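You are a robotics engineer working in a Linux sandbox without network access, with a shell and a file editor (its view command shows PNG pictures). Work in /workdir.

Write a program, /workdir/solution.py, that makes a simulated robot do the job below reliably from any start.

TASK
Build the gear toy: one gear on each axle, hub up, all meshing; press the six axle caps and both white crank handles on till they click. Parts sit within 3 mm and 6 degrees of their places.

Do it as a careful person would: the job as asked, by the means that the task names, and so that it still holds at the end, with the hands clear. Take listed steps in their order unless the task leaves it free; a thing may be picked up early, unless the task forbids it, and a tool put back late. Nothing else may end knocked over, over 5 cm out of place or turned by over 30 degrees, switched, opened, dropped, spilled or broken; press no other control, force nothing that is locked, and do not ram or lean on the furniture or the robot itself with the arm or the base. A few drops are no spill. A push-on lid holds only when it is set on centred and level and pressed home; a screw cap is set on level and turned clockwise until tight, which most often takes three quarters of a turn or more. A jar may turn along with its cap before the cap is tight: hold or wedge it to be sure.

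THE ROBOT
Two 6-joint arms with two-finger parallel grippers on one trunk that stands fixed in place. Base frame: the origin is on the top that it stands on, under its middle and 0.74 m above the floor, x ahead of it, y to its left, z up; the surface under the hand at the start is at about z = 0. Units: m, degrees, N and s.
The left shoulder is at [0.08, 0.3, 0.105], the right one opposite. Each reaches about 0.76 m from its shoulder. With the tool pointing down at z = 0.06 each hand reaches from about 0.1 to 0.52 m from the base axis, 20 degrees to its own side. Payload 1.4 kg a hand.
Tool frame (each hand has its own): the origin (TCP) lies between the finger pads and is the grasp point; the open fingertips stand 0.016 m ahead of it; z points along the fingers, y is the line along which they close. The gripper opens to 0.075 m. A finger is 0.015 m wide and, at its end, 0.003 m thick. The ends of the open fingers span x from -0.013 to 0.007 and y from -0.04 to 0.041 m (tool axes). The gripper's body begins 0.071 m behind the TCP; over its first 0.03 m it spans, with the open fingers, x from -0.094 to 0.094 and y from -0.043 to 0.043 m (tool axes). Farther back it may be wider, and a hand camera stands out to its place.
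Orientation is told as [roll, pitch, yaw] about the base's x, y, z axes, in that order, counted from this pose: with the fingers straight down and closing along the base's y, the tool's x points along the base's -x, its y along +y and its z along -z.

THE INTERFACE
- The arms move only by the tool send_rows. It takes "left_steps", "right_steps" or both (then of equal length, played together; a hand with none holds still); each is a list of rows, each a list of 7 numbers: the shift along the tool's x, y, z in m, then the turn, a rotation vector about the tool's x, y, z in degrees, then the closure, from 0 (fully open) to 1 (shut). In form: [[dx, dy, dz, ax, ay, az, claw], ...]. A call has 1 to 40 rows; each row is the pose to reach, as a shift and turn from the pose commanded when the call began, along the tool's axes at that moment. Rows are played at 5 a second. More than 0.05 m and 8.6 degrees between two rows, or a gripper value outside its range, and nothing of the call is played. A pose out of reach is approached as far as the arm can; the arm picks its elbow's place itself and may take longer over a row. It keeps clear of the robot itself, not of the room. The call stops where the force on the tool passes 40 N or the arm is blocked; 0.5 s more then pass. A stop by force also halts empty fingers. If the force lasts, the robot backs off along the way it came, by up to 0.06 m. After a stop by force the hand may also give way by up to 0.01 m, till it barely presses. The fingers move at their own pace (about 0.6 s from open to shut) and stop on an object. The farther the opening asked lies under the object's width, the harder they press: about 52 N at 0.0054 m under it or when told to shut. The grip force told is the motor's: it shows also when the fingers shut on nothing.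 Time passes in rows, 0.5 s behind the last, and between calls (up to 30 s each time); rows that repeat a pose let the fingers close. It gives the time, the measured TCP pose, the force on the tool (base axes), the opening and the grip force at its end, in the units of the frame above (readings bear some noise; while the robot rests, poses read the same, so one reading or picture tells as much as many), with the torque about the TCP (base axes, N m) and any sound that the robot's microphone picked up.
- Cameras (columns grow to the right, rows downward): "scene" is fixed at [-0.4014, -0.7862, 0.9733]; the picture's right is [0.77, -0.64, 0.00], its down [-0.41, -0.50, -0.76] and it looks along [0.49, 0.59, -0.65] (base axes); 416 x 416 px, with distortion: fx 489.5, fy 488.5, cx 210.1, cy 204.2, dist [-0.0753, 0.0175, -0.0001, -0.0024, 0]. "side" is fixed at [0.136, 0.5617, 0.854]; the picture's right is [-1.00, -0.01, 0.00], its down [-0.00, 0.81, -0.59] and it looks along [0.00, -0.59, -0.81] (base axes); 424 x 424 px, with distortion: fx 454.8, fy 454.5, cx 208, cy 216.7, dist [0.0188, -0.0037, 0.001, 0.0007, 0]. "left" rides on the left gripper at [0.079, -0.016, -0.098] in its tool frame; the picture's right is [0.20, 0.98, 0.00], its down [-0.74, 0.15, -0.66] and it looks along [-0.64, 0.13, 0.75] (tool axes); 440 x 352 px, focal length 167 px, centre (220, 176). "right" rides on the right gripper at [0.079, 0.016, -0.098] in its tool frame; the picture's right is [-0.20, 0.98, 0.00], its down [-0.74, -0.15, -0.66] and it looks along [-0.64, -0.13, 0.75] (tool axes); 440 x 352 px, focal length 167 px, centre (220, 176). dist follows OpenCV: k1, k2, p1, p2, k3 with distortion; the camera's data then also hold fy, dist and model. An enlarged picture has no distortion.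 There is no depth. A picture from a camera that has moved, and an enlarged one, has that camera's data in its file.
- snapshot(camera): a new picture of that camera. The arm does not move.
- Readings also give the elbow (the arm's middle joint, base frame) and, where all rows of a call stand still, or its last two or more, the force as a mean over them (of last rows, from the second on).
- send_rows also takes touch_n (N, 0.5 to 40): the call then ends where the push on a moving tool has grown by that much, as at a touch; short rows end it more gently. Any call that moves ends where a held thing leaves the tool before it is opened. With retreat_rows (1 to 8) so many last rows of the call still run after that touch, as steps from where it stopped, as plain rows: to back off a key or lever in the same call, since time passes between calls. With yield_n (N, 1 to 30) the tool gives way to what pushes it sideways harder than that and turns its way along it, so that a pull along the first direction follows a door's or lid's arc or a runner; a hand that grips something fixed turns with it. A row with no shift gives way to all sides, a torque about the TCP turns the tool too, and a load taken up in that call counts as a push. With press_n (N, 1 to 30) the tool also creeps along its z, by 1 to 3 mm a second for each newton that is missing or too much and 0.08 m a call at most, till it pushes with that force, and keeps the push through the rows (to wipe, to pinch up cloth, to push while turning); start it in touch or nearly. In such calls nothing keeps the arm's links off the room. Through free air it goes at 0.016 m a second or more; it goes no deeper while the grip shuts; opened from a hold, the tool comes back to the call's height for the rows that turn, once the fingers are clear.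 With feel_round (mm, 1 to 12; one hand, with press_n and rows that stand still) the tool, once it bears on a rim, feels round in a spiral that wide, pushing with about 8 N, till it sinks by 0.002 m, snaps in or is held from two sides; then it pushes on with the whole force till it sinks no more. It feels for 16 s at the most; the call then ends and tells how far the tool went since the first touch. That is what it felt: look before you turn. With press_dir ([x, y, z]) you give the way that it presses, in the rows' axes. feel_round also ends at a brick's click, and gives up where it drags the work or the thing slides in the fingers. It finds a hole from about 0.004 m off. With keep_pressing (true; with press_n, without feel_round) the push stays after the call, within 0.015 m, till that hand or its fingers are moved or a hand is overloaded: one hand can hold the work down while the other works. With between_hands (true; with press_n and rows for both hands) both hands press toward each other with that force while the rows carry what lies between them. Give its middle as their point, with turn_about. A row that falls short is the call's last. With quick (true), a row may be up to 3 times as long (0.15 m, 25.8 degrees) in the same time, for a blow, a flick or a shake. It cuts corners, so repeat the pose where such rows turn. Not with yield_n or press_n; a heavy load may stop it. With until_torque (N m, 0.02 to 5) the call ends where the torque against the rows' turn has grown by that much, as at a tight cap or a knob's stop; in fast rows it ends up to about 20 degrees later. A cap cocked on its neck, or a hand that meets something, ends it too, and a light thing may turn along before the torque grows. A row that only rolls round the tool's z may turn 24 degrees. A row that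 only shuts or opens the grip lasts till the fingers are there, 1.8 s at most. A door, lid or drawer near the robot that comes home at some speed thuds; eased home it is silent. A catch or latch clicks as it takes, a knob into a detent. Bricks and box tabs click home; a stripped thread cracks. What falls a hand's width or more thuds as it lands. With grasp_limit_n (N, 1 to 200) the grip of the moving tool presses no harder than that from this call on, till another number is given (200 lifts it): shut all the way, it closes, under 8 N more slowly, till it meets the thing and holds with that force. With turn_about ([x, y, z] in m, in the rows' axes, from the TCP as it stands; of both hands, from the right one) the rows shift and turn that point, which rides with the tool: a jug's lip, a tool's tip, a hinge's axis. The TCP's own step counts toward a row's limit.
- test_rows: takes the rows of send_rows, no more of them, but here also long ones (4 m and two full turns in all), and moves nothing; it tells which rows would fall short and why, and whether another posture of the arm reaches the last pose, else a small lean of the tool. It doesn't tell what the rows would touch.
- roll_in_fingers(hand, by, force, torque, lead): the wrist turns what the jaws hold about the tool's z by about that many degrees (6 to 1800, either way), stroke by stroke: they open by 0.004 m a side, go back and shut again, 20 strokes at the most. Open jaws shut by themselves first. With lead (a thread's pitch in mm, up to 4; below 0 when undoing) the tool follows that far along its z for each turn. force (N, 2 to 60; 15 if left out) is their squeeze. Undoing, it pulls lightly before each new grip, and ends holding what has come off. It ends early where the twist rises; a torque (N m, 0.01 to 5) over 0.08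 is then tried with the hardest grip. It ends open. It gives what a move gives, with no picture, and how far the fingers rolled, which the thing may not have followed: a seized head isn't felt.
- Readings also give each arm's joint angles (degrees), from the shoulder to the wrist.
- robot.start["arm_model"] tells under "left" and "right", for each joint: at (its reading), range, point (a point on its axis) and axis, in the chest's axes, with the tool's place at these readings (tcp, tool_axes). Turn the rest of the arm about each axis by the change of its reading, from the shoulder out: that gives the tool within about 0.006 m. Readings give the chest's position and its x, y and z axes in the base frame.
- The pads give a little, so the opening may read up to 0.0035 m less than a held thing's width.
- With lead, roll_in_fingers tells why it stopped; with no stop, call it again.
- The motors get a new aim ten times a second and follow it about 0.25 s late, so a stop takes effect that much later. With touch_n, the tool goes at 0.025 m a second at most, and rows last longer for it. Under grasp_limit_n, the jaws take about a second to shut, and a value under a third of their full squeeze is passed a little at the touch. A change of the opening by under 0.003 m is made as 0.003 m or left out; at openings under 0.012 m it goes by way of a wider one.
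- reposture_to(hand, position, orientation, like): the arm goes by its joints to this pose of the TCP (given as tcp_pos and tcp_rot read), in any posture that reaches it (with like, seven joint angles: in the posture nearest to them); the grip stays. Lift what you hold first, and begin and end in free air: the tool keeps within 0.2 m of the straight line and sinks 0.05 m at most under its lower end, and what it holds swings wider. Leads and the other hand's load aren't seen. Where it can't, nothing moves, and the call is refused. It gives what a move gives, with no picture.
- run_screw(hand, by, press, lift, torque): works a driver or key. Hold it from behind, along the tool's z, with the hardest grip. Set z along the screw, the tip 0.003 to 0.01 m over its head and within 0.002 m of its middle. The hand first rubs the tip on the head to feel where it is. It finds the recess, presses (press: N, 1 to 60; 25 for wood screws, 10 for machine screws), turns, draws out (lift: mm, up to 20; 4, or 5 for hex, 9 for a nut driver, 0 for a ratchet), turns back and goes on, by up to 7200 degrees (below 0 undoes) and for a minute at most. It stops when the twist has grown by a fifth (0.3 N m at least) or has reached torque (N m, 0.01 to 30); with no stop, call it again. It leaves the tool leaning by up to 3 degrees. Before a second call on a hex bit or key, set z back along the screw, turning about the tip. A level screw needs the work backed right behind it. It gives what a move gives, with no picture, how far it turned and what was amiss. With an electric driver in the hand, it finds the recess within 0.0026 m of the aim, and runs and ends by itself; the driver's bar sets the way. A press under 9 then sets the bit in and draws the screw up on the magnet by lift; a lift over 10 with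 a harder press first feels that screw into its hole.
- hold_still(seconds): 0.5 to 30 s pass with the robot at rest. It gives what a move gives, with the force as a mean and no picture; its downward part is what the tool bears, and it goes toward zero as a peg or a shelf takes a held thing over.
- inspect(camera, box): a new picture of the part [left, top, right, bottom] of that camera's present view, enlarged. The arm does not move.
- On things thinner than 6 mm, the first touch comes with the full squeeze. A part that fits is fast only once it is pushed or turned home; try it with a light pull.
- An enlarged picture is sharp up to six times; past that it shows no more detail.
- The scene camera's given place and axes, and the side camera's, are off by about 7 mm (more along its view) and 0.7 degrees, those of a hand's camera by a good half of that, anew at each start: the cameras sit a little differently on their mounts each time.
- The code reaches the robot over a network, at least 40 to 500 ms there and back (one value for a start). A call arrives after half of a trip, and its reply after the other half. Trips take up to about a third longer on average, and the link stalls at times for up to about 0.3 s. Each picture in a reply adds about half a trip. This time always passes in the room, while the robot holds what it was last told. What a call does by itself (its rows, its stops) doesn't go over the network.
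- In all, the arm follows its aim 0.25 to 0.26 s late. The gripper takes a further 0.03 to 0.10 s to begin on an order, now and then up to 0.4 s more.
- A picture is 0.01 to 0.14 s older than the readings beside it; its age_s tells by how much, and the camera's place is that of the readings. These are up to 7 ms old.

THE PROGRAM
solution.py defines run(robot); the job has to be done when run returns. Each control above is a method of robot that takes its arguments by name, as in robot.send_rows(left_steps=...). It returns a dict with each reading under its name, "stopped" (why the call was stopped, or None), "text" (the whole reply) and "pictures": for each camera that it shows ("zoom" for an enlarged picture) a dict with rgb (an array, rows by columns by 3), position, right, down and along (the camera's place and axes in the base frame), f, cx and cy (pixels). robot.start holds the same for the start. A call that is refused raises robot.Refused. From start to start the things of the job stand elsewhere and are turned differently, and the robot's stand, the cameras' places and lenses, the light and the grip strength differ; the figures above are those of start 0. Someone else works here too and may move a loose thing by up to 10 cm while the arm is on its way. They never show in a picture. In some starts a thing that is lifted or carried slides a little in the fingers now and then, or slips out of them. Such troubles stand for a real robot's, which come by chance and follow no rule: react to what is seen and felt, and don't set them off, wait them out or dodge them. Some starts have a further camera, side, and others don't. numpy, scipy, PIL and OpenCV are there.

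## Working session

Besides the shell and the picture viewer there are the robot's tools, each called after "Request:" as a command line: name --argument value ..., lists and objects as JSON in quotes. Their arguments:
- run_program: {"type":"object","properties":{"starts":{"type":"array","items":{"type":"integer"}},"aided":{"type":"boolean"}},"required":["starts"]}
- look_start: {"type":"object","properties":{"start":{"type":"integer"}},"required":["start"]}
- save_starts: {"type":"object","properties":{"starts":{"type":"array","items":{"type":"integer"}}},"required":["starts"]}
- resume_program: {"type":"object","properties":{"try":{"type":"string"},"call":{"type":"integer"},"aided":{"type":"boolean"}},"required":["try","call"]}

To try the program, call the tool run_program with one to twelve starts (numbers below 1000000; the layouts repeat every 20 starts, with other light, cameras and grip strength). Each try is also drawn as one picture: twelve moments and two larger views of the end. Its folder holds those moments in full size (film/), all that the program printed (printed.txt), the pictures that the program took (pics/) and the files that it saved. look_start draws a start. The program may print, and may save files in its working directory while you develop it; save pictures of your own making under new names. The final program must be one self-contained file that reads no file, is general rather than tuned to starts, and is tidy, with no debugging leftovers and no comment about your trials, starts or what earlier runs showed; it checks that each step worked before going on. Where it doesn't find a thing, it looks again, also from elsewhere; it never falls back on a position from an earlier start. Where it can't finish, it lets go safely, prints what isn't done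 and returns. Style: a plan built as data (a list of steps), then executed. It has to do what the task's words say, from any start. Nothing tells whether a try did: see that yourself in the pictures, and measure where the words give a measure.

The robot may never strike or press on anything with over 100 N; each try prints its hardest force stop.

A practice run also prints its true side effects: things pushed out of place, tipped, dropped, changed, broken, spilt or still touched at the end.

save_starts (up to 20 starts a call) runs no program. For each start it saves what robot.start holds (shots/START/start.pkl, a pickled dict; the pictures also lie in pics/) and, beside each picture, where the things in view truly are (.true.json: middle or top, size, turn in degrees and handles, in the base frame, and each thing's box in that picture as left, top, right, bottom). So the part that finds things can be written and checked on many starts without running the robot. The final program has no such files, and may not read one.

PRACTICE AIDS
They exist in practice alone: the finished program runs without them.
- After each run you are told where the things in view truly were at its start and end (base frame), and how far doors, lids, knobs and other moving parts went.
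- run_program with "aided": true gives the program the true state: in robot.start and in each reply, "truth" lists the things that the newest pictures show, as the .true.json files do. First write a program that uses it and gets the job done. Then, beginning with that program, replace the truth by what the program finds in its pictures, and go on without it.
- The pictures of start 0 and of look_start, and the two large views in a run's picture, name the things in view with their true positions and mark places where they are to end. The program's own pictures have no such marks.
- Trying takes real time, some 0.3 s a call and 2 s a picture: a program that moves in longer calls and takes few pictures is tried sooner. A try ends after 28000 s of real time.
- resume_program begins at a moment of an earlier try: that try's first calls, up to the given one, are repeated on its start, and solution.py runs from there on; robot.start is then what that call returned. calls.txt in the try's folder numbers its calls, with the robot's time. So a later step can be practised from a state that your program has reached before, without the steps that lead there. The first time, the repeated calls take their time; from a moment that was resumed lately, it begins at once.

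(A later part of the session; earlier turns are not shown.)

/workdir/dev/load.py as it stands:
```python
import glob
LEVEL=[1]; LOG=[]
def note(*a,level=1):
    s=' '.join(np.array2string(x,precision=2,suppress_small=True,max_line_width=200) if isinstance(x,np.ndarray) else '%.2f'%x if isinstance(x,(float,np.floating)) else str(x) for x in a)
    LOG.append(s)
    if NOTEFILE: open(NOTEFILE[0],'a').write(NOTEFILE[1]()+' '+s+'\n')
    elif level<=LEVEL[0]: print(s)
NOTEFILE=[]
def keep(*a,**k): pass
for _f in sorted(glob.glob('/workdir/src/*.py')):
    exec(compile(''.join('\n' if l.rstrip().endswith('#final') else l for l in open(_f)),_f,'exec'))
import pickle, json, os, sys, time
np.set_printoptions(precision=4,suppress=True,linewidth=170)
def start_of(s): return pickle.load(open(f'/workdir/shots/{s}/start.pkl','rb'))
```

```bash
cd /workdir; cat src/e_kit.py src/f_arm.py
```

```text
# ---------------------------------------------------------------- the kit and the gripper (sizes in mm)

def slab_shape(size, profile, step):
    return Shape().sweep(*closed_outline(rounded_rectangle(*size), step), profile)


MAT_SIZE = (312, 766, 0.5)
MAT_TOP = 9 * MM
MAT_SHAPE = slab_shape(MAT_SIZE, [(-1, -9, 0), (0, -9, 0.7), (0, 0, 0.7), (-1, 0, 0)], 4)

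# The toy's base has its origin in the middle of the board's top.
BOARD_SIZE = (324, 136, 26)
BOARD_LEVEL = 30 * MM
BASE_SHAPE = slab_shape(BOARD_SIZE, [(-9, -20, 0), (-3.9, -19.6, 0), (0, -15.7, 0), (0, -3.9, 0), (-1.2, -1.2, 0),
                                     (-3.9, 0, 0), (-9, 0, 0)], 3)
AXLES = np.array([(117.42, -15.79, 0), (73.67, 5.49, 0), (26.39, -17.62, 0),
                  (-26.10, 3.60, 0), (-63.19, -12.92, 0), (-109.65, 11.77, 0)]) * MM
WASHER_TOP, AXLE_RADIUS, AXLE_TOP = 1.1, 3.93, 35.9
AXLE_SHAPE = Shape().lathe([(0, 0, 0), (7.9, 0, 1), (7.9, WASHER_TOP, 0), (AXLE_RADIUS, WASHER_TOP, 0), (AXLE_RADIUS, 26.9, 0),
                            (2.97, 29.3, 0), (2.97, 34.25, 0), (1.9, AXLE_TOP, 0.5), (0, AXLE_TOP, 0)], count=24)
BRASS, SHADED_WHITE = Colour(40, 12, 0.56), Colour(0, 180, -1, 0.45)

DISC_TOP, HUB_RADIUS, HUB_TOP = 11.5, 9.5, 25.75
HUB_PROFILE = [(HUB_RADIUS + 1, DISC_TOP, 0), (HUB_RADIUS, DISC_TOP, 0.2), (HUB_RADIUS, HUB_TOP - 0.35, 0),
               (HUB_RADIUS - 0.35, HUB_TOP, 0.7), (4.27, HUB_TOP, 1), (4.27, 20, 0)]
HUB_SHAPE = Shape().lathe(HUB_PROFILE)
PIN_AT, PIN_RADIUS, PIN_TOP = (21.75, 0), 2.67, 21.7
PIN_PROFILE = [(3.7, DISC_TOP, 0), (PIN_RADIUS, DISC_TOP, 1), (PIN_RADIUS, 19.8, 0), (1.86, PIN_TOP, 0.7), (0, PIN_TOP, 0)]
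PIN_SHAPE = Shape().lathe(PIN_PROFILE, PIN_AT, 16)
CAP_SEAT, HANDLE_SEAT = 28.1, 12.0


@dataclass(eq=False)
class Kind:
    """A kind of part. Its origin is the middle of its underside, where its hole begins; z is its axis."""
    name: str
    colour: Colour
    shape: Shape
    bodies: list  # cylinders (x, y, radius, bottom, top) that enclose it
    width: float  # where the fingers take it
    grip: tuple  # the best height for the pads, the lowest for the fingertips, and how far these pass the axis
    travel: float  # from the top of its axle or pin down to its seat
    teeth: int = 0
    crank: bool = False

    def __post_init__(self):
        self.bodies, self.grip = np.array(self.bodies, float) * MM, np.array(self.grip) * MM
        self.width, self.travel = self.width * MM, self.travel * MM
        self.radius, self.height = self.bodies[:, 2].max(), self.bodies[:, 4].max()
        self.size = np.hypot(2 * self.radius, self.height)
        ring = level(np.arange(24) * np.pi / 12)
        self.outline = np.vstack([ring * r + [x, y, z] for x, y, r, *ends in self.bodies for z in ends])

    def middle(self, T):
        return apply(T, Z * self.height / 2)

    def width_in(self, hold):
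        """Between the fingers, which stand at its sides or at its ends. A hold is the tool's pose in the part's frame."""
        return self.height if abs(hold[2, 1]) > 0.7 else self.width

    def fills(self, gap, hold):
        """Whether shut fingers stand so far apart when they hold it."""
        return -4 * MM < gap - self.width_in(hold) < 2.5 * MM


def gear_kind(name, teeth, colour, crank=False):
    pitch = 2 * teeth
    root, tip = pitch - 5.1, pitch + 3.25
    flank = [(root, 2.25), (pitch - 1.2, 2.42), (pitch + 1.1, 2.1), (tip, 0.83)]
    tooth = np.array([(r, -w, 0) for r, w in flank] + [(r, w, 0) for r, w in flank[::-1]])
    turns = [rot(Z * 2 * np.pi * k / teeth) for k in range(teeth)]
    corners = np.vstack([tooth @ R.T for R in turns])[:, :2]
    shape = Shape().sweep(*closed_outline(corners, 2.4), [(-1, 0, 0), (0, 0, 0), (0, DISC_TOP, 0.6), (-1, DISC_TOP, 0)])
    shape.solid(root, 0, DISC_TOP).lathe([(4.27, 6, 0), (4.27, 0, 1), (5, 0, 0)]).lathe(HUB_PROFILE)
    for R, (inward, width) in itertools.product(turns, [(3.7, 2.1), (1.1, 2.1), (-1.3, 1.5)]):
        shape.solid(width, 0, DISC_TOP, R[:2, 0] * (pitch - inward))
    bodies = [(0, 0, tip, 0, DISC_TOP), (0, 0, HUB_RADIUS, DISC_TOP, HUB_TOP)]
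    if crank:
        shape.lathe(PIN_PROFILE, PIN_AT, 16)
        bodies.append((*PIN_AT, PIN_RADIUS, DISC_TOP, PIN_TOP))
    return Kind(name, colour, shape, bodies, 2 * HUB_RADIUS, (18, DISC_TOP + 1.5, 5), AXLE_TOP - WASHER_TOP, teeth, crank)


GEARS = [gear_kind("red gear", 18, Colour(3, 11, 0.4), True), gear_kind("green gear", 16, Colour(125, 35, 0.25), True),
         gear_kind("purple gear", 14, Colour(273, 30, 0.22)), gear_kind("blue gear", 12, Colour(217, 25, 0.3)),
         gear_kind("orange gear", 10, Colour(22, 11, 0.55)), gear_kind("yellow gear", 8, Colour(45, 11, 0.55))]
CAP = Kind("axle cap", Colour(36, 18, 0.19, 0.62),
           Shape().lathe([(3.3, 6, 0), (3.3, 0.6, 2), (3.9, 0, 0.2), (9.3, 0, 0.3), (9.58, 0.3, 0.6), (9.58, 8.2, 0.5),
                          (8.0, 12.2, 0.5), (4, 14, 0), (0, 14.2, 0)], count=48, mouth=0.65),
           [(0, 0, 9.6, 0, 8.2), (0, 0, 7.5, 8.2, 13.5)], 19.2, (4.1, 0.3, 5), AXLE_TOP - CAP_SEAT)
HANDLE = Kind("crank handle", Colour(0, 180, -1, 0.24),
              Shape().lathe([(2.8, 6, 0), (2.8, 0.8, 0.8), (3.85, 0, 0.4), (5.8, 0, 0.7), (6.2, 0.44, 0), (6.29, 10, 0.3),
                             (7.22, 39.45, 0), (4.02, 43.8, 0.5), (0, 43.8, 0)], count=32),
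              [(0, 0, 6.3, 0, 16), (0, 0, 7.0, 16, 43)], 14.0, (32, 20, 6.5), PIN_TOP - HANDLE_SEAT)


def gear_train():
    """The order of the gears along the axles in which each pair's pitch circles best match their spacing."""
    spacings = np.linalg.norm(np.diff(AXLES, axis=0), axis=1) / MM
    return min(itertools.permutations(GEARS),
               key=lambda train: sum(abs(2 * (a.teeth + b.teeth) - s) for a, b, s in zip(train, train[1:], spacings)))


TRAIN = gear_train()

# One finger in the tool's axes, y counted outward from its pad: rings of corners from the tip to the root.
FINGER_RINGS = np.array([[(5.22, 0, 14.23), (5.22, 2.83, 14.23), (-7.1, 2.83, 13.96), (-7.1, 0, 13.96)],
                         [(5.58, 0, -13.13), (5.58, 7.55, -13.13), (-26.8, 7.55, -13.13), (-26.8, 0, -13.13)],
                         [(5.75, 0, -50.37), (5.75, 23.04, -50.37), (-54, 23.04, -50.37), (-54, 0, -50.37)],
                         [(6, 0, -72), (6, 23.5, -72), (-70, 23.5, -72), (-70, 0, -72)]])
FINGERTIP = np.array([-1, 0, 14.2]) * MM
FINGERTIP_HALF_WIDTH = 6.2 * MM
GRIPPER_BODY = np.array(list(itertools.product((-94, 12), (-52, 52), (-62, -150)))) * MM
OPEN = 75 * MM


def finger_rings(gap):
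    """Both fingers' rings at this opening, in m."""
    return np.array([(FINGER_RINGS * MM + Y * gap / 2) * [1, side, 1] for side in (-1, 1)])


def finger_pieces(gap):
    return [rings[k:k + 2].reshape(-1, 3) for rings in finger_rings(gap) for k in range(3)]


def fingers_shape(gap, eye):
    """The fingers' edges that stand out against the background from this eye."""
    shape = Shape()
    for tip, middle, root, _ in finger_rings(gap) / MM:
        shape.wire(tip[0], tip[1], 3).wire(tip[1], middle[1], 16).wire(middle[1], root[1], 16)
        if (tip[0, 1] - eye[1] / MM) * np.sign(tip[1, 1]) > 8:
            shape.wire(tip[0], tip[3], 8).wire(tip[3], (middle[3] + root[3]) / 2, 24)
    return shape


def gripper_points(gap):
    """Points all over the gripper and its camera, in the tool's axes."""
    points = []
    for rings, (k, rows) in itertools.product(finger_rings(gap), enumerate((9, 6, 2))):
        for a, b, c, d in np.linspace(rings[k], rings[k + 1], rows, endpoint=False):
            points += [np.linspace(a, d, 5 + k), np.linspace(b, c, 5 + k)]
    plate = itertools.product(np.linspace(-94, 6, 8), np.linspace(-50, 50, 8), (-71, -90))
    camera = itertools.product((65, 79, 93), (-30, -15, 0, 15, 30), (-84, -112))
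    motor = [30 * ring + [-44, 0, z] for ring in level(np.arange(8) * np.pi / 4) for z in (-120, -155, -190)]
    stalk = np.linspace((0, 0, -110), (65, 0, -110), 5)
    return np.vstack(points + [np.array([*plate, *camera, *motor, *stalk]) * MM])


# ---------------------------------------------------------------- one arm

class Trouble(Exception):
    """A step did not go as planned."""


def camera_pose(picture):
    u, _, vt = np.linalg.svd(np.array([picture["right"], picture["down"], picture["along"]], float).T)
    return pose(u @ vt, picture["position"])


class Arm:
    """An arm with its camera. Poses are those of the tool as it truly stands, by the calibration.

    The joints are springs with friction: a joint's command has to lead its goal by its slack, the
    way it moves, and by more where it is to press.
    """

    ROW_SHIFT, ROW_TURN = 0.045, 8 * DEG
    STIFFNESS = np.array([80, 80, 80, 10, 10, 10])
    SLACK = np.array([0.22, 0.55, 0.45, 0.3, 0.35, 0.42]) * DEG
    RUN_UP = np.array([0.8, 2.4, 1.8, 1.6, 1.2, 1.5]) * DEG
    # How far the joints' zeros, the foot's pose and the tool's pose may differ from the readings.
    ERROR_SPREAD = np.r_[np.array([0.5, 0.7, 0.7, 2.5, 2, 2.5]) * DEG, np.array([10, 6, 3]) * MM,
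                         np.array([0.7, 0.7, 0.5]) * DEG, np.full(3, 0.7 * MM), np.full(3, 0.5 * DEG)]

    def __init__(self, robot, name):
        self.robot, self.name = robot, name
        self.linkage = Linkage(robot.start["arm_model"][name], np.array(robot.start["chest position"]))
        self.side = np.sign(self.linkage.foot[1])
        self.set_errors(np.zeros(18))
        self.claw, self.clicks = 0.0, 0
        self.load = None  # the part in the fingers, with its pose in the tool's frame
        self.shunned = []  # tool poses that did not work, each with what it costs to try it again
        self.misreadings = [np.zeros(6)]  # how the tool's pose by the camera's place differs from its reading
        self.take_reading(robot.start)
        self.goal, self.command, self.bias, self.adrift = self.q, self.q, np.zeros(6), True
        self.way = None  # the way each joint came to rest, while the arm stands settled
        picture = robot.start["pictures"][name]
        self.mount = self.listed_mount = inverse(self.linkage.forward(self.q)) @ camera_pose(picture)
        self.lens = View(picture, self.mount)

    # -- where the tool is

    def set_errors(self, errors):
        self.zeros = errors[:6]
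        self.stand = shifted(turned(np.eye(4), rot(errors[9:12]), self.linkage.foot), errors[6:9])
        self.flange = nudged(np.eye(4), errors[12:])

    def place(self, q):
        return self.stand @ self.linkage.forward(q + self.zeros) @ self.flange

    def joints(self, T):
        return self.linkage.solve(inverse(self.stand) @ T @ inverse(self.flange), Linkage.STRETCHED) - self.zeros

    @property
    def tool(self):
        return self.place(self.q)

    def take_reading(self, reply):
        roll, pitch, yaw = np.array(reply[f"{self.name}_tcp_rot"]) * DEG
        R = rot(Z * yaw) @ rot(Y * pitch) @ rot(X * roll) @ TOOL_DOWN
        self.reading = pose(R, reply[f"{self.name}_tcp_pos"])
        self.q = self.linkage.solve(self.reading @ nudged(np.eye(4), np.median(self.misreadings, axis=0)))
        self.gap = reply[f"{self.name}_finger_gap"]
        self.clicks += any(word in str(reply.get("heard")) for word in ("snap", "click"))
        self.reply = reply  #dev

    def aimed(self, point, tilt, spin=0.0, at=(0, 0, 0)):
        """The pose that has the tool's point `at` on the point, the fingers tilted away from the shoulder."""
        R = rot(Z * (heading(point - self.linkage.foot) + spin)) @ rot(-Y * tilt) @ TOOL_DOWN
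        return pose(R, point - R @ np.array(at, float))

    def least_tilted(self, point, tilts, at):
        """Of the poses that aimed gives for these tilts, the first that is well within reach."""
        poses = [self.aimed(point, tilt * DEG, 0, at) for tilt in tilts]
        return next((T for T in poses if self.linkage.margin(self.joints(T)) > 7 * DEG), poses[-1])

    def around_shoulder(self, inward, radius, height):
        """The point so many degrees toward the other arm from straight ahead of this one."""
        return self.linkage.foot * [1, 1, 0] + radius * level(-self.side * inward * DEG) + Z * height

    # -- pictures

    def look(self, at=None, zoom=1.0):
        """A picture, enlarged around a point."""
        size = self.lens.size
        self.lens.camera = self.tool @ self.mount
        middle = size / 2 if at is None else self.lens.project(at)[0] + 0.5
        half = size / 2 / zoom
        middle = np.clip(middle, half, size - half)
        box = [float(v) for v in (*(middle - half), *(middle + half))]
        picture = self.robot.inspect(camera=self.name, box=box)["pictures"]["zoom"]
        T = camera_pose(picture) @ inverse(self.listed_mount)
        self.misreadings.append(difference(inverse(self.reading) @ T, np.eye(4)))
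        self.q = self.linkage.solve(T)
        view = View(picture, self.tool @ self.mount)
        carried = np.split(self.load.outline, len(self.load.kind.bodies)) if self.load else []
        view.cover([apply(self.tool, piece) for piece in finger_pieces(self.gap) + [GRIPPER_BODY] + carried])
        return view

    def look_closely(self, point, radius):
        """A picture that is just filled by a ball around the point."""
        self.lens.camera = self.tool @ self.mount
        pixels = self.lens.project(point + radius * np.vstack([np.eye(3), -np.eye(3)]) @ self.lens.camera[:3, :3].T)[0]
        return self.look(point, float(np.clip((self.lens.size / np.ptp(pixels, axis=0)).min(), 1, 6)))

    def find_mount(self):
        """Measures how the camera sits on the gripper, from the fingers in its pictures."""
        views = [self.look().uncovered(), self.look(self.tool[:3, 3], 2.5).uncovered()]
        for view in views:
            view.camera = self.listed_mount
        shape, doubt = fingers_shape(self.gap, self.listed_mount[:3, 3]), spread(3, 0.4)
        guesses = [pose(p=shift * 4 * MM) for shift in np.vstack([0 * X, np.eye(3), -np.eye(3)])]
        fits = [fit(shape, guess, views[:1], doubt, (14, 10, 7, 4), anchor=np.eye(4)) for guess in guesses]
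        best = fit(shape, max(fits, key=lambda f: f.support).pose, views, doubt, (6, 4, 3, 2), anchor=np.eye(4))
        self.mount = inverse(best.pose) @ self.listed_mount
        return best.share > 0.5

    # -- moves

    def rows(self, commands):
        origin, turn, rows = inverse(self.linkage.forward(self.command)), np.zeros(3), []
        for q in commands:
            T = origin @ self.linkage.forward(q)
            short = rot_vector(T[:3, :3])
            turn = short if np.linalg.norm(short - turn) < np.pi else short - 2 * np.pi * unit(short)
            rows.append([*map(float, (*T[:3, 3], *turn / DEG)), self.claw])
        return {f"{self.name}_steps": rows}

    def shortfalls(self, commands, last=()):
        """Of 40 rows that lead through these commands and then the last ones, those that the robot would not reach."""
        picks = np.linspace(0, len(commands) - 1, 40 - len(last)).round().astype(int)
        reply = self.robot.test_rows(**self.rows([*(commands[k] for k in picks), *last]))
        note("  test", reply["text"][:300].replace("\n", " | "), level=2) if "fall short" in reply["text"] else 0  #dev
        rows = re.search(r"fall short: rows? ([\d, ]+)", reply["text"])
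        return [int(row) for row in re.findall(r"\d+", rows[1])] if rows else []

    def can_work_at(self, T, rise):
        """Whether the robot keeps clear of itself when the tool comes down to this pose from so much higher."""
        hover = shifted(T, Z * rise)
        last = [self.joints(hover) - self.way_down(hover) * self.RUN_UP, self.joints(hover), self.joints(shifted(T, -Z * 6 * MM))]
        return max(self.shortfalls(self.through(last[0]), last), default=0) <= 40 - len(last)

    def play(self, commands):
        """Commands these joint angles, one a row."""
        self.way = None
        for first in range(0, len(commands), 40):
            reply = self.robot.send_rows(**self.rows(commands[first:first + 40]))
            self.take_reading(reply)
            if reply["stopped"] or "out of reach" in reply["text"]:
                self.goal, self.command, self.adrift = self.q, self.q, True
                note("STOP", reply["stopped"], reply["text"][-250:].replace("\n", "|") if not reply["stopped"] else "")  #dev
                raise Trouble(f"the {self.name} arm was stopped")
            self.command = commands[:first + 40][-1]

    def through(self, *stations, pace=1.0):
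        """Commands that lead through these joint angles, within the limits of a row."""
        commands = [self.command]
        for station in stations:
            count, excess = 0, 2
            while excess > 1:
                count = max(count + 1, int(count * excess))
                path = np.linspace(commands[-1], station, count + 1)
                poses = [self.linkage.forward(q) for q in path]
                steps = np.array([difference(a, b) for a, b in zip(poses[1:], poses)]).reshape(-1, 2, 3)
                excess = (np.linalg.norm(steps, axis=2) / [self.ROW_SHIFT, self.ROW_TURN]).max() / pace
            commands += list(path[1:])
        return commands[1:]

    def move(self, *goals, pace=1.0):
        """Goes roughly through these joint angles."""
        stations = [goal + self.bias for goal in goals]
        self.play(self.through(*stations, stations[-1], pace=pace))
        self.goal = goals[-1]

    def anchor(self):
        """Tells the robot the commanded pose outright, where it is not known exactly. Needs free air."""
        if self.adrift:
            T = self.linkage.forward(self.goal)
            R = T[:3, :3] @ TOOL_DOWN
            angles = np.array([np.arctan2(R[2, 1], R[2, 2]), -np.arcsin(R[2, 0]), heading(R[:, 0])]) / DEG
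            self.take_reading(self.robot.reposture_to(hand=self.name, position=T[:3, 3].tolist(), orientation=angles.tolist()))
            self.command, self.bias, self.adrift = self.goal, np.zeros(6), False

    def learn_bias(self):
        """Corrects the coming commands by how far the settled tool is off its goal."""
        scale = 1 / np.repeat([0.3 * MM, 0.15 * DEG], 3)
        J = self.linkage.jacobian(self.goal) * scale[:, None]
        miss = difference(self.linkage.forward(self.goal), self.linkage.forward(self.q)) * scale
        self.bias = np.clip(self.bias + np.linalg.solve(J.T @ J + np.eye(6) / (0.6 * DEG) ** 2, J.T @ miss), -2 * DEG, 2 * DEG)

    def way_down(self, T):
        """Which way each joint turns to lower the tool from this pose."""
        return np.where(self.joints(shifted(T, -Z * 5 * MM)) - self.joints(T) < -0.02 * DEG, -1, 1)

    def settle(self, T):
        """Brings the tool to the pose. Each joint runs up the way it turns to go on down, so it arrives alike each time."""
        goal = self.joints(T)
        for _ in range(3):
            way = self.way_down(T)
            if self.way is not None and np.abs(goal - self.goal).max() < 5 * DEG:
                way = self.way
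                self.learn_bias()
            end = goal + self.bias + way * self.SLACK
            self.play(self.through(*[end - way * self.RUN_UP * share for share in (1, 1, 0.5, 0.2, 0.05, 0, 0)], pace=0.5))
            self.goal, self.way = goal, way
            miss = apply(self.tool, FINGERTIP) - apply(T, FINGERTIP)
            note("  settle", miss / MM, difference(self.tool, T)[3:] / DEG, level=2)  #dev
            if np.linalg.norm(miss * [1, 1, 0.5]) < 1.2 * MM:
                break

    def glide(self, T, step=2 * MM):
        """Moves the tool along a straight line, by so much a row."""
        start, lead = self.place(self.goal), self.command - self.goal
        run, goal = difference(T, start), self.joints(T)
        count = int(np.ceil(max(np.linalg.norm(run[:3]) / step, np.linalg.norm(run[3:]) * 0.06 / step, 1)))
        moving = np.abs(goal - self.goal) > 0.08 * DEG
        lead = np.where(moving & ((lead - self.bias) * (goal - self.goal) < 0), self.bias + np.sign(goal - self.goal) * self.SLACK, lead)
        commands = [self.joints(nudged(start, run * k / count)) + lead for k in range(1, count + 1)]
        self.play(self.through(*commands, commands[-1]))
        self.goal = goal

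    def above(self, T, point=FINGERTIP):
        """How much higher a point of the tool is than it would be at this pose."""
        return (apply(self.tool, point) - apply(T, point))[2]

    def rise(self, height):
        self.glide(shifted(self.place(self.goal), Z * height), 3 * MM)

    def relax(self):
        """Makes the place where the tool is its goal, so that it no longer presses."""
        self.goal = self.q
        self.play(self.through(self.goal + self.bias, self.goal + self.bias, pace=0.25))

    def push(self, force, point):
        """Presses with this force at a point of the tool, without turning the tool."""
        J = self.linkage.jacobian(self.goal, apply(self.linkage.forward(self.goal), point))[:3]
        give = J.T @ force / self.STIFFNESS
        end = self.goal + self.bias + give + np.clip(give, -self.SLACK, self.SLACK)
        self.play(self.through(end, end, pace=0.2))

    def set_gap(self, *gaps):
        """Moves the fingers through these openings and waits for them."""
        claws = [float(np.clip(1 - gap / OPEN, 0, 1)) for gap in gaps]
        rows = [[0.0] * 6 + [claw] for claw in claws + claws[-1:]]
        self.claw = claws[-1]
        self.take_reading(self.robot.send_rows(**{f"{self.name}_steps": rows}))
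```

```bash
cd /workdir; cat src/j_scout.py; cat dev/harness.py
```

```text
# ---------------------------------------------------------------- getting about and looking

LIFT = -np.eye(6)[1]  # the turn of the shoulder that raises the hand
# Where the hand goes to search the bench: degrees toward the other arm, reach, height and tilt.
LOOKOUTS = [(-12, 0.40, 0.19, 16), (35, 0.40, 0.17, 16), (62, 0.30, 0.14, 5), (72, 0.21, 0.13, 0),
            (25, 0.22, 0.135, 0), (-20, 0.24, 0.15, 3)]
FURTHER_LOOKOUTS = [(50, 0.46, 0.17, 30), (12, 0.47, 0.17, 30), (10, 0.33, 0.15, 5), (45, 0.29, 0.14, 0), (-32, 0.36, 0.2, 15)]
LOOKOUT_PLAY = (5, 0.015, 0.008, 4)
LIKENESSES = (0.55, 0.49, 0.45)  # asked of a find, in one search of the bench after another
LIKENESS_IN_PLACE = 0.4  # asked of a part that is seen again where it was


def in_sight(distance):
    """The point of the tool's frame that lies so far in front of the camera, clear of the fingers."""
    return np.array([0.079 - 0.25 * distance, 0, 0.96 * distance - 0.098])


class Scout:
    """Moves the arms over the bench and keeps the picture of it up to date."""

    def __init__(self, bench):
        self.bench, self.arms = bench, bench.arms
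        self.busy = None  # the arm that is not at rest
        self.unfound = {}  # of each kind, how many parts the last search left missing
        self.chance = np.random.default_rng(0)

    # -- getting about

    @staticmethod
    def posture(arm, inward, reach, height, tilt):
        q = arm.joints(arm.aimed(arm.around_shoulder(inward, reach, height), tilt * DEG))
        return np.clip(q, *(arm.linkage.limits + [DEG, -DEG]).T)

    def park(self):
        if self.busy:
            self.travel(self.busy, self.posture(self.busy, *REST))
            self.busy = None

    def engage(self, arm):
        if self.busy is not arm:
            self.park()
        self.busy = arm

    def travel(self, arm, goal):
        """Goes to these joint angles, at a height that clears the toy wherever it stands."""
        self.engage(arm)
        points = gripper_model(round(arm.gap, 3))[0]
        points = np.vstack([points, arm.load.outline]) if arm.load else points
        top = max([BOARD_LEVEL + AXLE_TOP * MM] + [part.outline[:, 2].max() for part in self.bench.mounted_parts()])
        solids = Solids(self.bench.things() + [slab(pose(p=Z * (top + 5 * MM)), (4000, 4000, 0))])

        def raised(q):
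            return next(q + LIFT * lift for lift in np.arange(61) * DEG
                        if apply(arm.place(q + LIFT * lift), points)[:, 2].min() > top + 16 * MM or lift > 1)

        def clear(stations):
            return all(solids.distances(apply(arm.place(q), points)).min() > 10 * MM
                       for a, b in zip(stations, stations[1:])
                       for q in np.linspace(a, b, 2 + int(np.abs((b - a) * [3, 3, 2, 1.5, 1.5, 0.7]).max() / 0.15)))

        ends = np.array([raised(arm.goal), raised(goal)])
        for lift, via in itertools.product(np.arange(0, 36, 3) * DEG, range(3)):
            start, end = ends + LIFT * lift
            stations = [start, start, [start, np.r_[end[0], start[1:]], np.r_[start[0], end[1:]]][via], end, end]
            if clear(stations) and not arm.shortfalls(arm.through(*stations, goal)):
                if arm.adrift:
                    arm.move(start)
                    arm.anchor()
                arm.move(*stations, goal, pace=0.6 if arm.load else 0.9)
                return
        raise Trouble(f"the {arm.name} arm finds no free way")

    def go_look(self, arm, point):
        """Brings the camera near a point."""
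        self.travel(arm, arm.joints(arm.least_tilted(point, range(12, 45, 8), in_sight(0.19))))

    # -- calibration

    def viewpoints(self, arm, point, count):
        """Postures that look at a point and differ as much as they can, in a handy order."""
        choices = []
        for distance, tilt, spin, aside in itertools.product((0.2, 0.25), (0, 12, 25, 38), range(-70, 71, 35), (-0.05, 0.05)):
            T = arm.aimed(point + Y * aside, tilt * DEG, spin * DEG, in_sight(distance))
            if T[2, 3] > 0.105 and arm.linkage.margin(arm.joints(T)) > 4 * DEG:
                choices.append(arm.joints(T))
        chosen = [min(choices, key=lambda q: np.abs(q - arm.q).max())]
        while len(chosen) < min(count, len(choices)):
            chosen.append(max(choices, key=lambda q: np.linalg.norm((q - chosen) * [3, 2, 2, 1, 1.5, 0.6], axis=1).min()))
        tour = [chosen.pop(0)]
        while chosen:
            tour.append(chosen.pop(np.abs(chosen - tour[-1]).max(1).argmin()))
        return tour

    def sightings_of_base(self, arm):
        """From several postures: the joint angles, and the tool's pose on the base as the camera sees it."""
        sightings = []
        self.locate_base(arm)
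        for q in self.viewpoints(arm, self.bench.base[:3, 3], 7):
            arm.move(q)
            view = arm.look()
            found = self.find_base(view)
            if found.share > 0.6:
                views = [view, arm.look(found.position, 2)]
                self.bench.base = fit(self.bench.toy_shape(), found.pose, views, spread(20, 6), (4, 3, 2)).pose
                sightings.append((arm, arm.q, inverse(self.bench.base) @ arm.tool))
            note("  sighting", arm.name, found.share, found.position / MM, heading(found.pose[:3, 0]) / DEG, level=2)  #dev
        return sightings

    def explain(self, sightings):
        """Sets the arms' errors and the base's pose that best explain the sightings. Tells how far off each remains."""
        flat = pose(rot(Z * heading(self.bench.base[:3, 0])), [*self.bench.base[:2, 3], BOARD_LEVEL])
        noise = np.array([0.6 * MM, 0.6 * MM, 0.35 * MM, 0.1 * DEG, 0.1 * DEG, 0.17 * DEG])

        def misses(x):
            for arm, errors in zip(self.arms, x[6:].reshape(2, -1)):
                arm.set_errors(errors * Arm.ERROR_SPREAD)
            self.bench.base = nudged(flat, x[:6] * [0.1, 0.1, 1.5 * MM, 0.4 * DEG, 0.4 * DEG, 1])
            return np.r_[x, np.ravel([difference(arm.place(q), self.bench.base @ T) / noise for arm, q, T in sightings])]

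        unknowns = 6 + 2 * len(Arm.ERROR_SPREAD)
        solution = least_squares(misses, np.zeros(unknowns), loss="soft_l1", f_scale=2.5).x
        return np.sqrt((misses(solution)[unknowns:].reshape(-1, 6) ** 2).mean(1))

    def calibrate(self):
        """Measures where the cameras and hands truly are, with the toy's base as the target."""
        for arm in self.arms:
            arm.anchor()
            for tilt in (12, 25, 0):
                arm.move(self.posture(arm, *REST[:3], tilt))
                if arm.find_mount():
                    break
        for _ in range(3):
            sightings = []
            for arm in self.arms:
                arm.set_errors(np.zeros(len(Arm.ERROR_SPREAD)))
                sightings += self.sightings_of_base(arm)
                self.park()
            misses = self.explain(sightings)
            note("calibration", misses, self.bench.base[:3, 3] / MM, self.bench.base[:3, 2] / DEG)  #dev
            good = [sighting for sighting, miss in zip(sightings, misses) if miss < 3]
            if min(sum(sighting[0] is arm for sighting in good) for arm in self.arms) >= 5 and len(good) > len(sightings) - 3:
                self.explain(good)
                return
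        raise Trouble("the hands' cameras do not agree on where the toy's base is")

    # -- the toy

    def find_base(self, view):
        """The base's pose in a wide view, from its axles and the gears on them."""
        bench, shape = self.bench, self.bench.toy_shape()
        gears = [step for step in bench.mounted if step.kind.teeth]
        marks = [(point, range(len(gears), len(AXLES))) for point in brass_places(view) if len(gears) < len(AXLES) - 1]
        if gears:
            plan = bench_plan(view, BOARD_LEVEL + DISC_TOP * MM)
            marks += [(point, [step.axle]) for step in gears for point in likely_places(step.kind, plan)]

        def best(guesses):
            fits = [fit(shape, guess, [view], spread(20, 6), (24, 16, 10, 6, 4, 3)) for guess in guesses]
            return max(fits, key=lambda found: found.support, default=Fit(np.eye(4)))

        found = best(base_guesses(marks) + ([] if bench.base is None else [bench.base]))
        guesses = found.pose @ axis_turns([0] if gears else [0, np.pi])
        return max((shaken(shape, best([guess]), [view], spread(20, 6), 9 * MM, 0.7) for guess in guesses), key=merit)

    def locate_base(self, arm):
        """Finds the base wherever it stands."""
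        for x, y, distance in ((0.38, 0, 0.27), (0.36, 0.1, 0.27), (0.36, -0.08, 0.24), (0.45, 0, 0.25), (0.3, 0, 0.25)):
            self.travel(arm, arm.joints(arm.aimed(np.array([x, y * arm.side, BOARD_LEVEL]), 24 * DEG, 0, in_sight(distance))))
            view = arm.look()
            found = self.find_base(view)
            note("locate base", found.share, found.support, found.position / MM, heading(found.pose[:3, 0]) / DEG)  #dev
            if found.share > 0.55 and found.support > 60:
                views = [view, arm.look(found.position, 2)]
                self.bench.base = fit(self.bench.toy_shape(), found.pose, views, spread(20, 6), (4, 3, 2)).pose
                return
        raise Trouble("the toy's base is not to be seen")

    def check_base(self, arm, close):
        """Refines the base's pose from where the arm is, with the help of a close view. Gives both views."""
        bench, shape = self.bench, self.bench.toy_shape()
        views = [arm.look((apply(arm.tool, Z * 0.03) + bench.base[:3, 3]) / 2, 1.6), close]
        doubt = spread((4, 4, 2), (0.5, 0.5, 1))
        found = shaken(shape, fit(shape, bench.base, views[:1], doubt, (14, 9, 6, 4)), views[:1], doubt, 5 * MM, 0.62)
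        note("  base", found.share, found.support, difference(found.pose, bench.base) / [MM, MM, MM, DEG, DEG, DEG], level=2)  #dev
        if found.share < 0.5:
            keep("base_lost", views, shape, found.pose)  #dev
            return None
        bench.base = fit(shape, found.pose, views, doubt, (5, 3, 2), anchor=bench.base).pose
        keep("base", views, shape, bench.base)  #dev
        return views

    def check_mounted(self, step, views):
        """Refines the turn of a mounted part, and tells how high above its seat it is; None if it does not show there."""
        bench, kind = self.bench, step.kind
        T = bench.base @ bench.mounted[step]
        others = [(other.kind.shape, bench.base @ place) for other, place in bench.mounted.items() if other != step]
        doubt = spread((0.4, 0.4, 3), (1, 1, 10))
        turns = np.arange(-2, 3) * 2 * np.pi / 5 / kind.teeth if kind.teeth else [0.0]
        found = max((fit(kind.shape, guess, views, doubt, (9, 6, 4, 3), others) for guess in T @ axis_turns(turns)), key=merit)
        note("  mounted", kind.name, found.share, found.support, difference(found.pose, T) / [MM, MM, MM, DEG, DEG, DEG], level=2)  #dev
        keep("mounted%d" % step.axle, views, kind.shape, found.pose)  #dev
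        if found.share < 0.4:
            return None
        yaw = heading((inverse(bench.base) @ found.pose)[:3, 0])
        bench.mounted[step] = pose(rot(Z * yaw), bench.mounted[step][:3, 3])
        return (found.position - T[:3, 3]) @ T[:3, 2]

    def is_seated(self, arm, step):
        """Whether a mounted part shows on its seat, from here or else from farther off."""
        for again in (False, True):
            middle = step.kind.middle(self.bench.base @ self.bench.mounted[step])
            if again:
                self.go_look(arm, middle)
            views = self.check_base(arm, arm.look_closely(middle, 0.55 * step.kind.size + 8 * MM))
            height = self.check_mounted(step, views) if views else None
            if height is not None and height < 2.5 * MM:
                return True
        return False

    # -- loose parts

    def examine(self, arm, kind, point, error, expected=None, least=LIKENESSES[0]):
        """The pose of such a part near the point, from a close look; None if there is none."""
        others = self.bench.screens(point, expected)
        turns = resting_turns(kind) + ([expected.pose[:3, :3]] if expected else [])
        view = arm.look_closely(point, 0.55 * kind.size + error)
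        found = recognise(kind, view, point, error, others, turns)
        if found.share < 0.3:
            keep("none", [view], kind.shape, found.pose)  #dev
            return None
        middle = kind.middle(found.pose)
        if np.linalg.norm(middle - point) > 4 * MM or found.share < 0.55:
            view = arm.look_closely(middle, 0.6 * kind.size + 4 * MM)
            found = max(fit(kind.shape, found.pose, [view], spread(6, 15), (8, 5, 3), others),
                        recognise(kind, view, middle, 6 * MM, others, turns), key=merit)
        if found.share > 0.42:
            found = shaken(kind.shape, found, [view], spread(6, 15), 2 * MM, 0.66, others)
        found = laid_flat(found, view, others) if kind is HANDLE else found
        keep("examine", [view], kind.shape, found.pose)  #dev
        middle = kind.middle(found.pose)
        least = LIKENESS_IN_PLACE if expected and np.linalg.norm((middle - point)[:2]) < 10 * MM else least
        note("  examine", kind.name, found.share, likeness(kind, found, view, others), middle / MM, found.axis, likeness(kind, found, view, others) > least, level=2)  #dev
        return found.pose if likeness(kind, found, view, others) > least and not self.is_mounted(kind, middle, view) else None

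    def missing(self, kind):
        count = 1 if kind.teeth else len(AXLES) if kind is CAP else sum(gear.crank for gear in GEARS)
        return count - sum(part.kind is kind for part in self.bench.loose + self.bench.mounted_parts())

    def is_mounted(self, kind, point, view):
        """Whether the line of sight to the point meets such a part on the toy."""
        sight = unit(point - view.eye)
        return any(np.linalg.norm(np.cross(part.middle - view.eye, sight)) < 14 * MM
                   for part in self.bench.mounted_parts() if part.kind is kind)

    def is_known(self, kind, point, view):
        return self.is_mounted(kind, point, view) or any(
            np.linalg.norm((part.middle - point) * [1, 1, 0.3]) < (1 if part.kind is kind else 0.6) * max(part.kind.radius, 0.016)
            for part in self.bench.loose + self.bench.mounted_parts())

    def look_around(self, arm, kinds, least=LIKENESSES[0]):
        """Adds the missing parts that the arm sees from where it is. Gives its views."""
        wide = arm.look()
        views = [arm.look(wide.eye + wide.rays(wide.size * [share, 0.25]), 2) for share in (0.25, 0.5, 0.75)]
        for view in views:
            plans = {height: bench_plan(view, MAT_TOP + height) for height in (3 * MM, 11 * MM)}
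            for kind in kinds:
                height = (12 if kind.teeth else 7) * MM
                for point in likely_places(kind, plans[11 * MM if kind.teeth else 3 * MM]) if self.missing(kind) else ():
                    point = self.bench.surface_point(view, point, height)
                    if not self.missing(kind) or self.is_known(kind, point, view):
                        continue
                    found = recognise(kind, view, point, (10 if kind is CAP else 20) * MM, tries=2, floor=point[2] - height)
                    if not self.is_known(kind, kind.middle(found.pose), view) and likeness(kind, found, view) > least - 0.25:
                        T = self.examine(arm, kind, kind.middle(found.pose), 8 * MM, least=least)
                        if T is not None and not self.is_known(kind, kind.middle(T), view):
                            self.bench.loose.append(Part(kind, T))
                            note("found", kind.name, kind.middle(T) / MM, T[:3, 2])  #dev
        return views

    def survey(self):
        """Finds the mat and all the parts."""
        views = []
        for arm, lookout in itertools.product(self.arms[::-1], LOOKOUTS):
            self.travel(arm, self.posture(arm, *lookout))
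            views += self.look_around(arm, GEARS + [HANDLE, CAP])
        self.unfound = {kind: self.missing(kind) for kind in GEARS + [HANDLE, CAP]}
        mat = find_mat(views)
        note("mat", mat.share, mat.position / MM, heading(mat.pose[:3, 0]) / DEG)  #dev
        self.bench.mat = pose(rot(Z * heading(mat.pose[:3, 0])), [*mat.position[:2], MAT_TOP])

    def tour(self):
        """Postures to search the whole bench from, a little different each time, beginning where the work is."""
        here = (self.busy or self.arms[0]).tool[:3, 3]
        lookouts = [(arm, lookout + self.chance.uniform(-1, 1, 4) * LOOKOUT_PLAY)
                    for arm in self.arms for lookout in LOOKOUTS + FURTHER_LOOKOUTS]
        lookouts.sort(key=lambda pair: (pair[0] is not self.busy, np.linalg.norm(pair[0].around_shoulder(*pair[1][:3]) - here)))
        return [(arm, self.posture(arm, *lookout)) for arm, lookout in lookouts]

    def parts_of(self, kind):
        """The loose parts of a kind. One that has gone missing is looked for near the hand; if none is left, everywhere."""
        def known():
            return [part for part in self.bench.loose if part.kind is kind]

        def search(arm, q, least=LIKENESSES[0]):
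            with contextlib.suppress(Trouble):
                self.travel(arm, q)
                self.look_around(arm, [kind], least)

        if self.missing(kind) > self.unfound.get(kind, 0) and self.busy:
            search(self.busy, self.busy.goal + LIFT * 8 * DEG * (self.busy.tool[2, 3] < 0.15))
        for least in LIKENESSES:
            for arm, q in self.tour():
                if not known():
                    search(arm, q, least)
        self.unfound[kind] = self.missing(kind)
        return known()

    def look_anew(self, parts):
        """Forgets these parts, and looks at their places from close by."""
        for part in parts:
            self.bench.loose.remove(part)
            arm = min(self.arms, key=lambda arm: abs(np.linalg.norm(part.middle - arm.linkage.foot) - self.chance.uniform(0.3, 0.45)))
            self.go_look(arm, part.middle)
            self.look_around(arm, [part.kind])

    def check_load(self, arm, doubt=((1, 0.5, 1), (1, 2, 1)), also=None):
        """Measures how the part sits in the fingers. Gives the view, which may also show some point."""
        kind = arm.load.kind
        if not kind.fills(arm.gap, inverse(arm.load.pose)):
            raise Trouble(f"the {kind.name} is not in the fingers")
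        middle = apply(arm.tool, arm.load.middle)
        toward = np.zeros(3) if also is None else unit(also - middle) * 8 * MM
        close = arm.look_closely(middle + toward, 0.55 * kind.size + 2 * MM + np.linalg.norm(toward))
        view, tool = close.uncovered(), arm.tool
        T, others = tool @ arm.load.pose, [(Hulls(finger_pieces(arm.gap)), tool), *self.bench.screens(middle)]
        found = fit(kind.shape, T, [view], spread(*doubt, tool[:3, :3]), (14, 9, 6, 4, 3), others)
        if found.share < 0.55:
            turns = [rot(tool[:3, 1] * angle) @ T[:3, :3] for angle in np.arange(-40, 41, 5) * DEG]
            found = max(found, recognise(kind, view, kind.middle(T), 10 * MM, others, turns), key=merit)
        keep("load", [view], kind.shape, found.pose)  #dev
        note("  load", found.share, found.support, arm.gap / MM, difference(inverse(tool) @ found.pose, arm.load.pose) / [MM, MM, MM, DEG, DEG, DEG], level=2)  #dev
        if found.share < 0.35:
            raise Trouble(f"the {kind.name} does not show in the fingers")
        arm.load.pose = inverse(tool) @ found.pose
        return close
"""dev harness: notes, checkpoints, kept fits"""
import load
from load import *
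import traceback
class Spy:
    def __init__(s,robot): s.r=robot; s.start=robot.start; s.Refused=robot.Refused; s.truth=robot.start.get('truth'); s.n=0; s.t=robot.start['time']
    def __getattr__(s,n):
        def f(**k):
            s.n+=1; r=getattr(s.r,n)(**k)
            if r.get('truth'): s.truth=r['truth']
            s.t=r.get('time',s.t)
            if n not in('test_rows','inspect','snapshot'):
                odd=[l for l in r['text'].split('\n') if not l.startswith(('left_','right_','chest','right joints','left joints','time:','stops so far'))]
                if odd: note('TEXT',n,[o[:200] for o in odd],[k for k in r if not k.startswith(('left','right','chest','time','text','stopped','truth','pictures'))])
            return r
        return f
KINDS=GEARS+[CAP,HANDLE]
class P(pickle.Pickler):
    def persistent_id(s,o):
        if isinstance(o,Spy): return 'robot'
        if isinstance(o,Kind): return str(KINDS.index(o))
class U(pickle.Unpickler):
    def persistent_load(s,k): return s.robot if k=='robot' else KINDS[int(k)]
def restore(path,robot=None):
    u=U(open(path,'rb')); u.robot=robot; return u.load()
def setup(robot):
    spy=Spy(robot); load.NOTEFILE[:]=['notes.txt',lambda:'%4d %5.0f'%(spy.n,spy.t)]
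    os.makedirs('kept',exist_ok=True); os.makedirs('ck',exist_ok=True); cnt=[0]
    def keep(tag,views,shape,T):
        cnt[0]+=1; k=[i for i,x in enumerate(KINDS) if x.shape is shape]
        d=dict(views=[dict(png=cv2.imencode('.png',v.rgb,[cv2.IMWRITE_PNG_COMPRESSION,1])[1],f=v.f,cx=v.centre[0]+.5,cy=v.centre[1]+.5,camera=v.camera,covered=cv2.imencode('.png',v.covered)[1]) for v in views],kind=k[0] if k else None,shape=None if k else shape,T=T,truth=spy.truth,
               arms=[(a.tool,a.gap,a.load and a.load.pose) for a in spy.arms])
        pickle.dump(d,open('kept/%04d_%s.pkl'%(spy.n,tag),'wb'))
    load.keep=keep
    return spy
def main(*a,**k):
    try: main2(*a,**k)
    except Exception as e:
        open('crash.txt','w').write(traceback.format_exc()); print('CRASH',repr(e)[:200],[f'{os.path.basename(f.filename)}:{f.lineno}' for f in traceback.extract_tb(e.__traceback__)[-4:]])
def main2(robot,plan=PLAN,resume=None):
    spy=setup(robot); t0=time.process_time()
    def checkpoint(name): P(open('ck/%04d_%s.pkl'%(spy.n,name),'wb')).dump(scout)
    if resume:
        scout=restore(resume,spy); spy.n=int(os.path.basename(resume)[:4]); spy.arms=scout.arms
    else:
        scout=Scout(Bench([Arm(spy,h) for h in HANDS])); spy.arms=scout.arms
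        scout.calibrate(); checkpoint('calibrated'); scout.survey()
    b=Builder(scout,(Trouble,robot.Refused)); res=[]
    for i,step in enumerate(plan):
        if step in scout.bench.mounted: continue
        checkpoint('step%d'%PLAN.index(step))
        ok=b.carry_out(step); res.append(int(ok))
        if not ok and step.kind.teeth: break
    checkpoint('end'); b.finish(); print('result',''.join(map(str,res)),'troubles',sum('TROUBLE' in l for l in load.LOG),'cpu %.0f'%(time.process_time()-t0))
```

```bash
cd /workdir; grep -n -E "route crank| take | short| down|TROUBLE" runs/017_start35/notes.txt | tail -60 | head -30 | cut -c1-220; cat dev/t61.py; cat dev/load.py; cat dev/vis.py
```

```text
982:1349  2050  take right [0.5  0.06 1.49] 0.27 18.50 tool z [ 0.02  0.59 -0.81] cost 38.41 sag 0.75
983:1350  2054  short 9.51
984:1351  2055  down [1.09 0.83 9.38]
985:1352  2058 TROUBLE crank handle at axle 6 the fingers do not get down around the crank handle
986:1354  2063 route crank handle at axle 6 [52.53 48.4 ] direct [  inf 83.05] from [526.95 -28.45   6.29] [-0.04 -1.    0.02]
992:1372  2084 route crank handle at axle 6 [13.56  8.95] direct [  inf 32.01] from [535.84 -38.32  -2.56] [-0.18 -0.97  0.18]
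995:1381  2104  take right [  2.16  16.66 -40.57] 167.67 18.50 tool z [ 0.01  0.23 -0.97] cost 33.63 sag 0.50
1000:1390  2120  take right [ 0.08 -2.48 10.18] 168.63 22.00 tool z [ 0.3   0.1  -0.95] cost 4.09 sag 11.75
1006:1398  2137  take right [  3.19  -5.31 -12.14] 168.59 18.50 tool z [ 0.01  0.23 -0.97] cost 34.39 sag 1.00
1012:1407  2154  take right [ 1.53 -2.23  1.03] 0.29 18.50 tool z [ 0.01  0.23 -0.97] cost 33.20 sag -0.25
1018:1413  2162  take right [5.   2.53 3.32] 179.95 18.50 tool z [ 0.03  0.63 -0.78] cost 45.99 sag -1.50
1022:1419  2180  short 8.05
1023:1420  2182  down [1.6  3.08 7.75]
1024:1421  2185 TROUBLE crank handle at axle 6 the fingers do not get down around the crank handle
1025:1423  2190 route crank handle at axle 6 [51.7  54.56] direct [   inf 120.28] from [526.7  -29.12   8.67] [-0.04 -1.   -0.02]
1028:1431  2207  take left [ 19.02  -1.69 -48.42] 8.10 18.50 tool z [-0.02 -0.41 -0.91] cost 35.62 sag -0.25
1032:1437  2212  take left [1.9  3.63 1.18] 0.47 18.50 tool z [-0.02 -0.41 -0.91] cost 23.49 sag -1.25
1038:1442  2220  take left [-0.24  0.43 -2.05] 0.50 18.50 tool z [-0.02 -0.41 -0.91] cost 23.85 sag -1.75
1039:1443  2223  short 10.52
1040:1444  2225  down [ 2.53 -1.52 10.08]
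1041:1445  2228 TROUBLE crank handle at axle 6 the fingers do not get down around the crank handle
1042:1447  2233 route crank handle at axle 6 [43.88 32.79] direct [  inf 63.96] from [530.52 -29.72   8.68] [-0.04 -1.    0.02]
1045:1456  2249  take right [ 12.46   6.32 -44.19] 4.43 18.50 tool z [ 0.01  0.23 -0.97] cost 32.96 sag 2.00
1049:1462  2260 TROUBLE crank handle at axle 6 the crank handle is no longer where it was
1053:1471  2267 route crank handle at axle 6 [55.03 46.33] direct [ inf 80.2] from [526.93 -29.58   5.23] [-0.05 -1.    0.03]
1056:1477  2278  take right [ 30.82   4.82 -41.42] 5.77 18.50 tool z [ 0.02  0.48 -0.88] cost 39.01 sag 1.25
1062:1484  2288  take right [-2.98 -0.13 -1.41] 0.65 18.50 tool z [ 0.02  0.48 -0.88] cost 40.13 sag 1.00
1068:1489  2296  take right [ 1.73 -2.05 -1.06] 14.83 18.50 tool z [ 0.01  0.23 -0.97] cost 40.41 sag 1.25
1074:1495  2304  take right [ 1.37 -2.04 -0.79] 178.09 18.50 tool z [ 0.18  0.31 -0.93] cost 23.19 sag 6.25
1079:1502  2317  take right [ 1.09 -4.49  2.51] 179.62 18.50 tool z [ 0.    0.24 -0.97] cost 40.40 sag 0.50
from vis import *
import harness,load
sc=harness.restore(sorted(glob.glob(f'/workdir/runs/016_start15/ck/*step13.pkl'))[-1]); b=sc.bench
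p=[p for p in b.loose if p.kind is HANDLE][0]
print('mat',b.mat[:3,3],heading(b.mat[:3,0])/DEG)
for f in ('0940','0959','0979'):
    d=kept(f'/workdir/runs/016_start15/kept/{f}_examine.pkl'); p.pose=d['T']
    s=pick_site(b,p); print('mid in mat',apply(inverse(b.mat),p.middle)/MM, 'edge 156')
    c=s.costs(b.arms)[1]; print(np.sort(c)[:5],c[-2:])
    arm=b.arms[1]
    for hold in holds_for(HANDLE)[-2:]:
        tools=s.pose@spins_for(HANDLE)@hold; pc=posture_costs(arm,tools,s.rise)
        for k in np.argsort(pc)[:3]:
            pts,room=gripper_model(0.051); cl=(s.solids.distances(apply(tools[k],pts))-room).min(1)
            print('  ',tools[k][:3,2].round(2),pc[k].round(1),np.sort(cl)[:3]/MM,np.argsort(cl)[:3])
r=best_route(b,[p],PLAN[13]); print(r.onward[-2:], np.sort(r.onward)[:3])
print([ (t['name'],t['centre']) for t in d['truth'] if 'handle' in t['name'] or 'mat' in t['name']])
import glob
LEVEL=[1]; LOG=[]
def note(*a,level=1):
    s=' '.join(np.array2string(x,precision=2,suppress_small=True,max_line_width=200) if isinstance(x,np.ndarray) else '%.2f'%x if isinstance(x,(float,np.floating)) else str(x) for x in a)
    LOG.append(s)
    if NOTEFILE: open(NOTEFILE[0],'a').write(NOTEFILE[1]()+' '+s+'\n')
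    elif level<=LEVEL[0]: print(s)
NOTEFILE=[]
def keep(*a,**k): pass
for _f in sorted(glob.glob('/workdir/src/*.py')):
    exec(compile(''.join('\n' if l.rstrip().endswith('#final') else l for l in open(_f)),_f,'exec'))
import pickle, json, os, sys, time
np.set_printoptions(precision=4,suppress=True,linewidth=170)
def start_of(s): return pickle.load(open(f'/workdir/shots/{s}/start.pkl','rb'))
from load import *
from basic import rpy2R
def cam_of(p): 
    R=np.array([p['right'],p['down'],p['along']]).T; u,_,vt=np.linalg.svd(R); return pose(u@vt,p['position'])
def draw(view,items,scale=2,others=()):
    im=cv2.resize(view.rgb,None,fx=scale,fy=scale,interpolation=cv2.INTER_CUBIC).copy()
    for sh,T in items:
        t=trace(sh,T,view,[o for o in others if o[0] is not sh])
        for p,w in zip(t.pixels,t.weights):
            q=np.round((p+0.5)*scale-0.5).astype(int); im[q[1]:q[1]+2,q[0]:q[0]+2]=(0,255,255)
    return im
def sheet(ims,name,cols=3,labels=None,width=None):
    ims=[i.copy() for i in ims]
    if width: ims=[cv2.resize(i,(width,int(width*i.shape[0]/i.shape[1])),interpolation=cv2.INTER_AREA if width<i.shape[1] else cv2.INTER_CUBIC) for i in ims]
    if labels:
        for i,l in zip(ims,labels): cv2.putText(i,str(l),(4,16),0,0.55,(0,0,0),3); cv2.putText(i,str(l),(4,16),0,0.55,(255,255,0),1)
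    h=max(i.shape[0] for i in ims); w=max(i.shape[1] for i in ims); rows=-(-len(ims)//cols)
    W=np.zeros((rows*h,cols*w,3),'u1')
    for k,i in enumerate(ims): W[k//cols*h:k//cols*h+i.shape[0],k%cols*w:k%cols*w+i.shape[1]]=i
    cv2.imwrite('/workdir/view/'+name+'.png',W[...,::-1])
def groups(run,tag):
    """pictures taken at one posture"""
    log=pickle.load(open(f'/workdir/runs/{run}/log.pkl','rb')); out=[]; last=None
    for n,k,r,x in log:
        if n in('inspect','snapshot') and x['tag']==tag:
            p=list(r['pictures'].values())[0]
            if last!=x['state']['time']: out.append(dict(hand=k['camera'],views=[],state=x['state'],truth=r.get('truth'),start=log[0][2],run=run)); last=x['state']['time']
            out[-1]['views'].append(View(p,cam_of(p)))
    return out
def true_pose(t): return pose(rot(Z*t['yaw']*DEG),t['centre'])
def pics_of(run,lo=0,hi=10**6):
    out=[]
    for f in sorted(glob.glob(f'/workdir/runs/{run}/pics/*.json')):
        if f.endswith('.true.json'): continue
        n=int(os.path.basename(f).split('_')[0])
        if lo<=n<=hi:
            j=json.load(open(f)); j['rgb']=cv2.imread(f[:-5]+'.png')[...,::-1].copy(); out.append((os.path.basename(f)[:-5],j))
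    return out
def kept(path):
    d=pickle.load(open(path,'rb')); V=[]
    for v in d['views']:
        w=View(dict(rgb=cv2.imdecode(v['png'],1),f=v['f'],cx=v['cx'],cy=v['cy']),v['camera']); w.covered=cv2.imdecode(v['covered'],0); V.append(w)
    d['views']=V; d['kind']=None if d['kind'] is None else (GEARS+[CAP,HANDLE])[d['kind']]
    if d['kind']: d['shape']=d['kind'].shape
    T=d['truth']; d['truth']=T['things'] if isinstance(T,dict) else T
    return d
def show_kept(run,lo,hi,tags=('load',),name='a',cols=4,width=400,vi=-1,plain=False):
    ims=[];L=[]
    for f in sorted(glob.glob(f'/workdir/runs/{run}/kept/*.pkl')):
        b=os.path.basename(f)[:-4]
        if lo<=int(b[:4])<=hi and b[5:].startswith(tags):
            d=kept(f); v=d['views'][vi]; ims.append(draw(v,[] if plain else [(d['shape'],d['T'])])); L.append(b)
    if name: sheet(ims,name,cols,L,width=width)
    return ims,L
```

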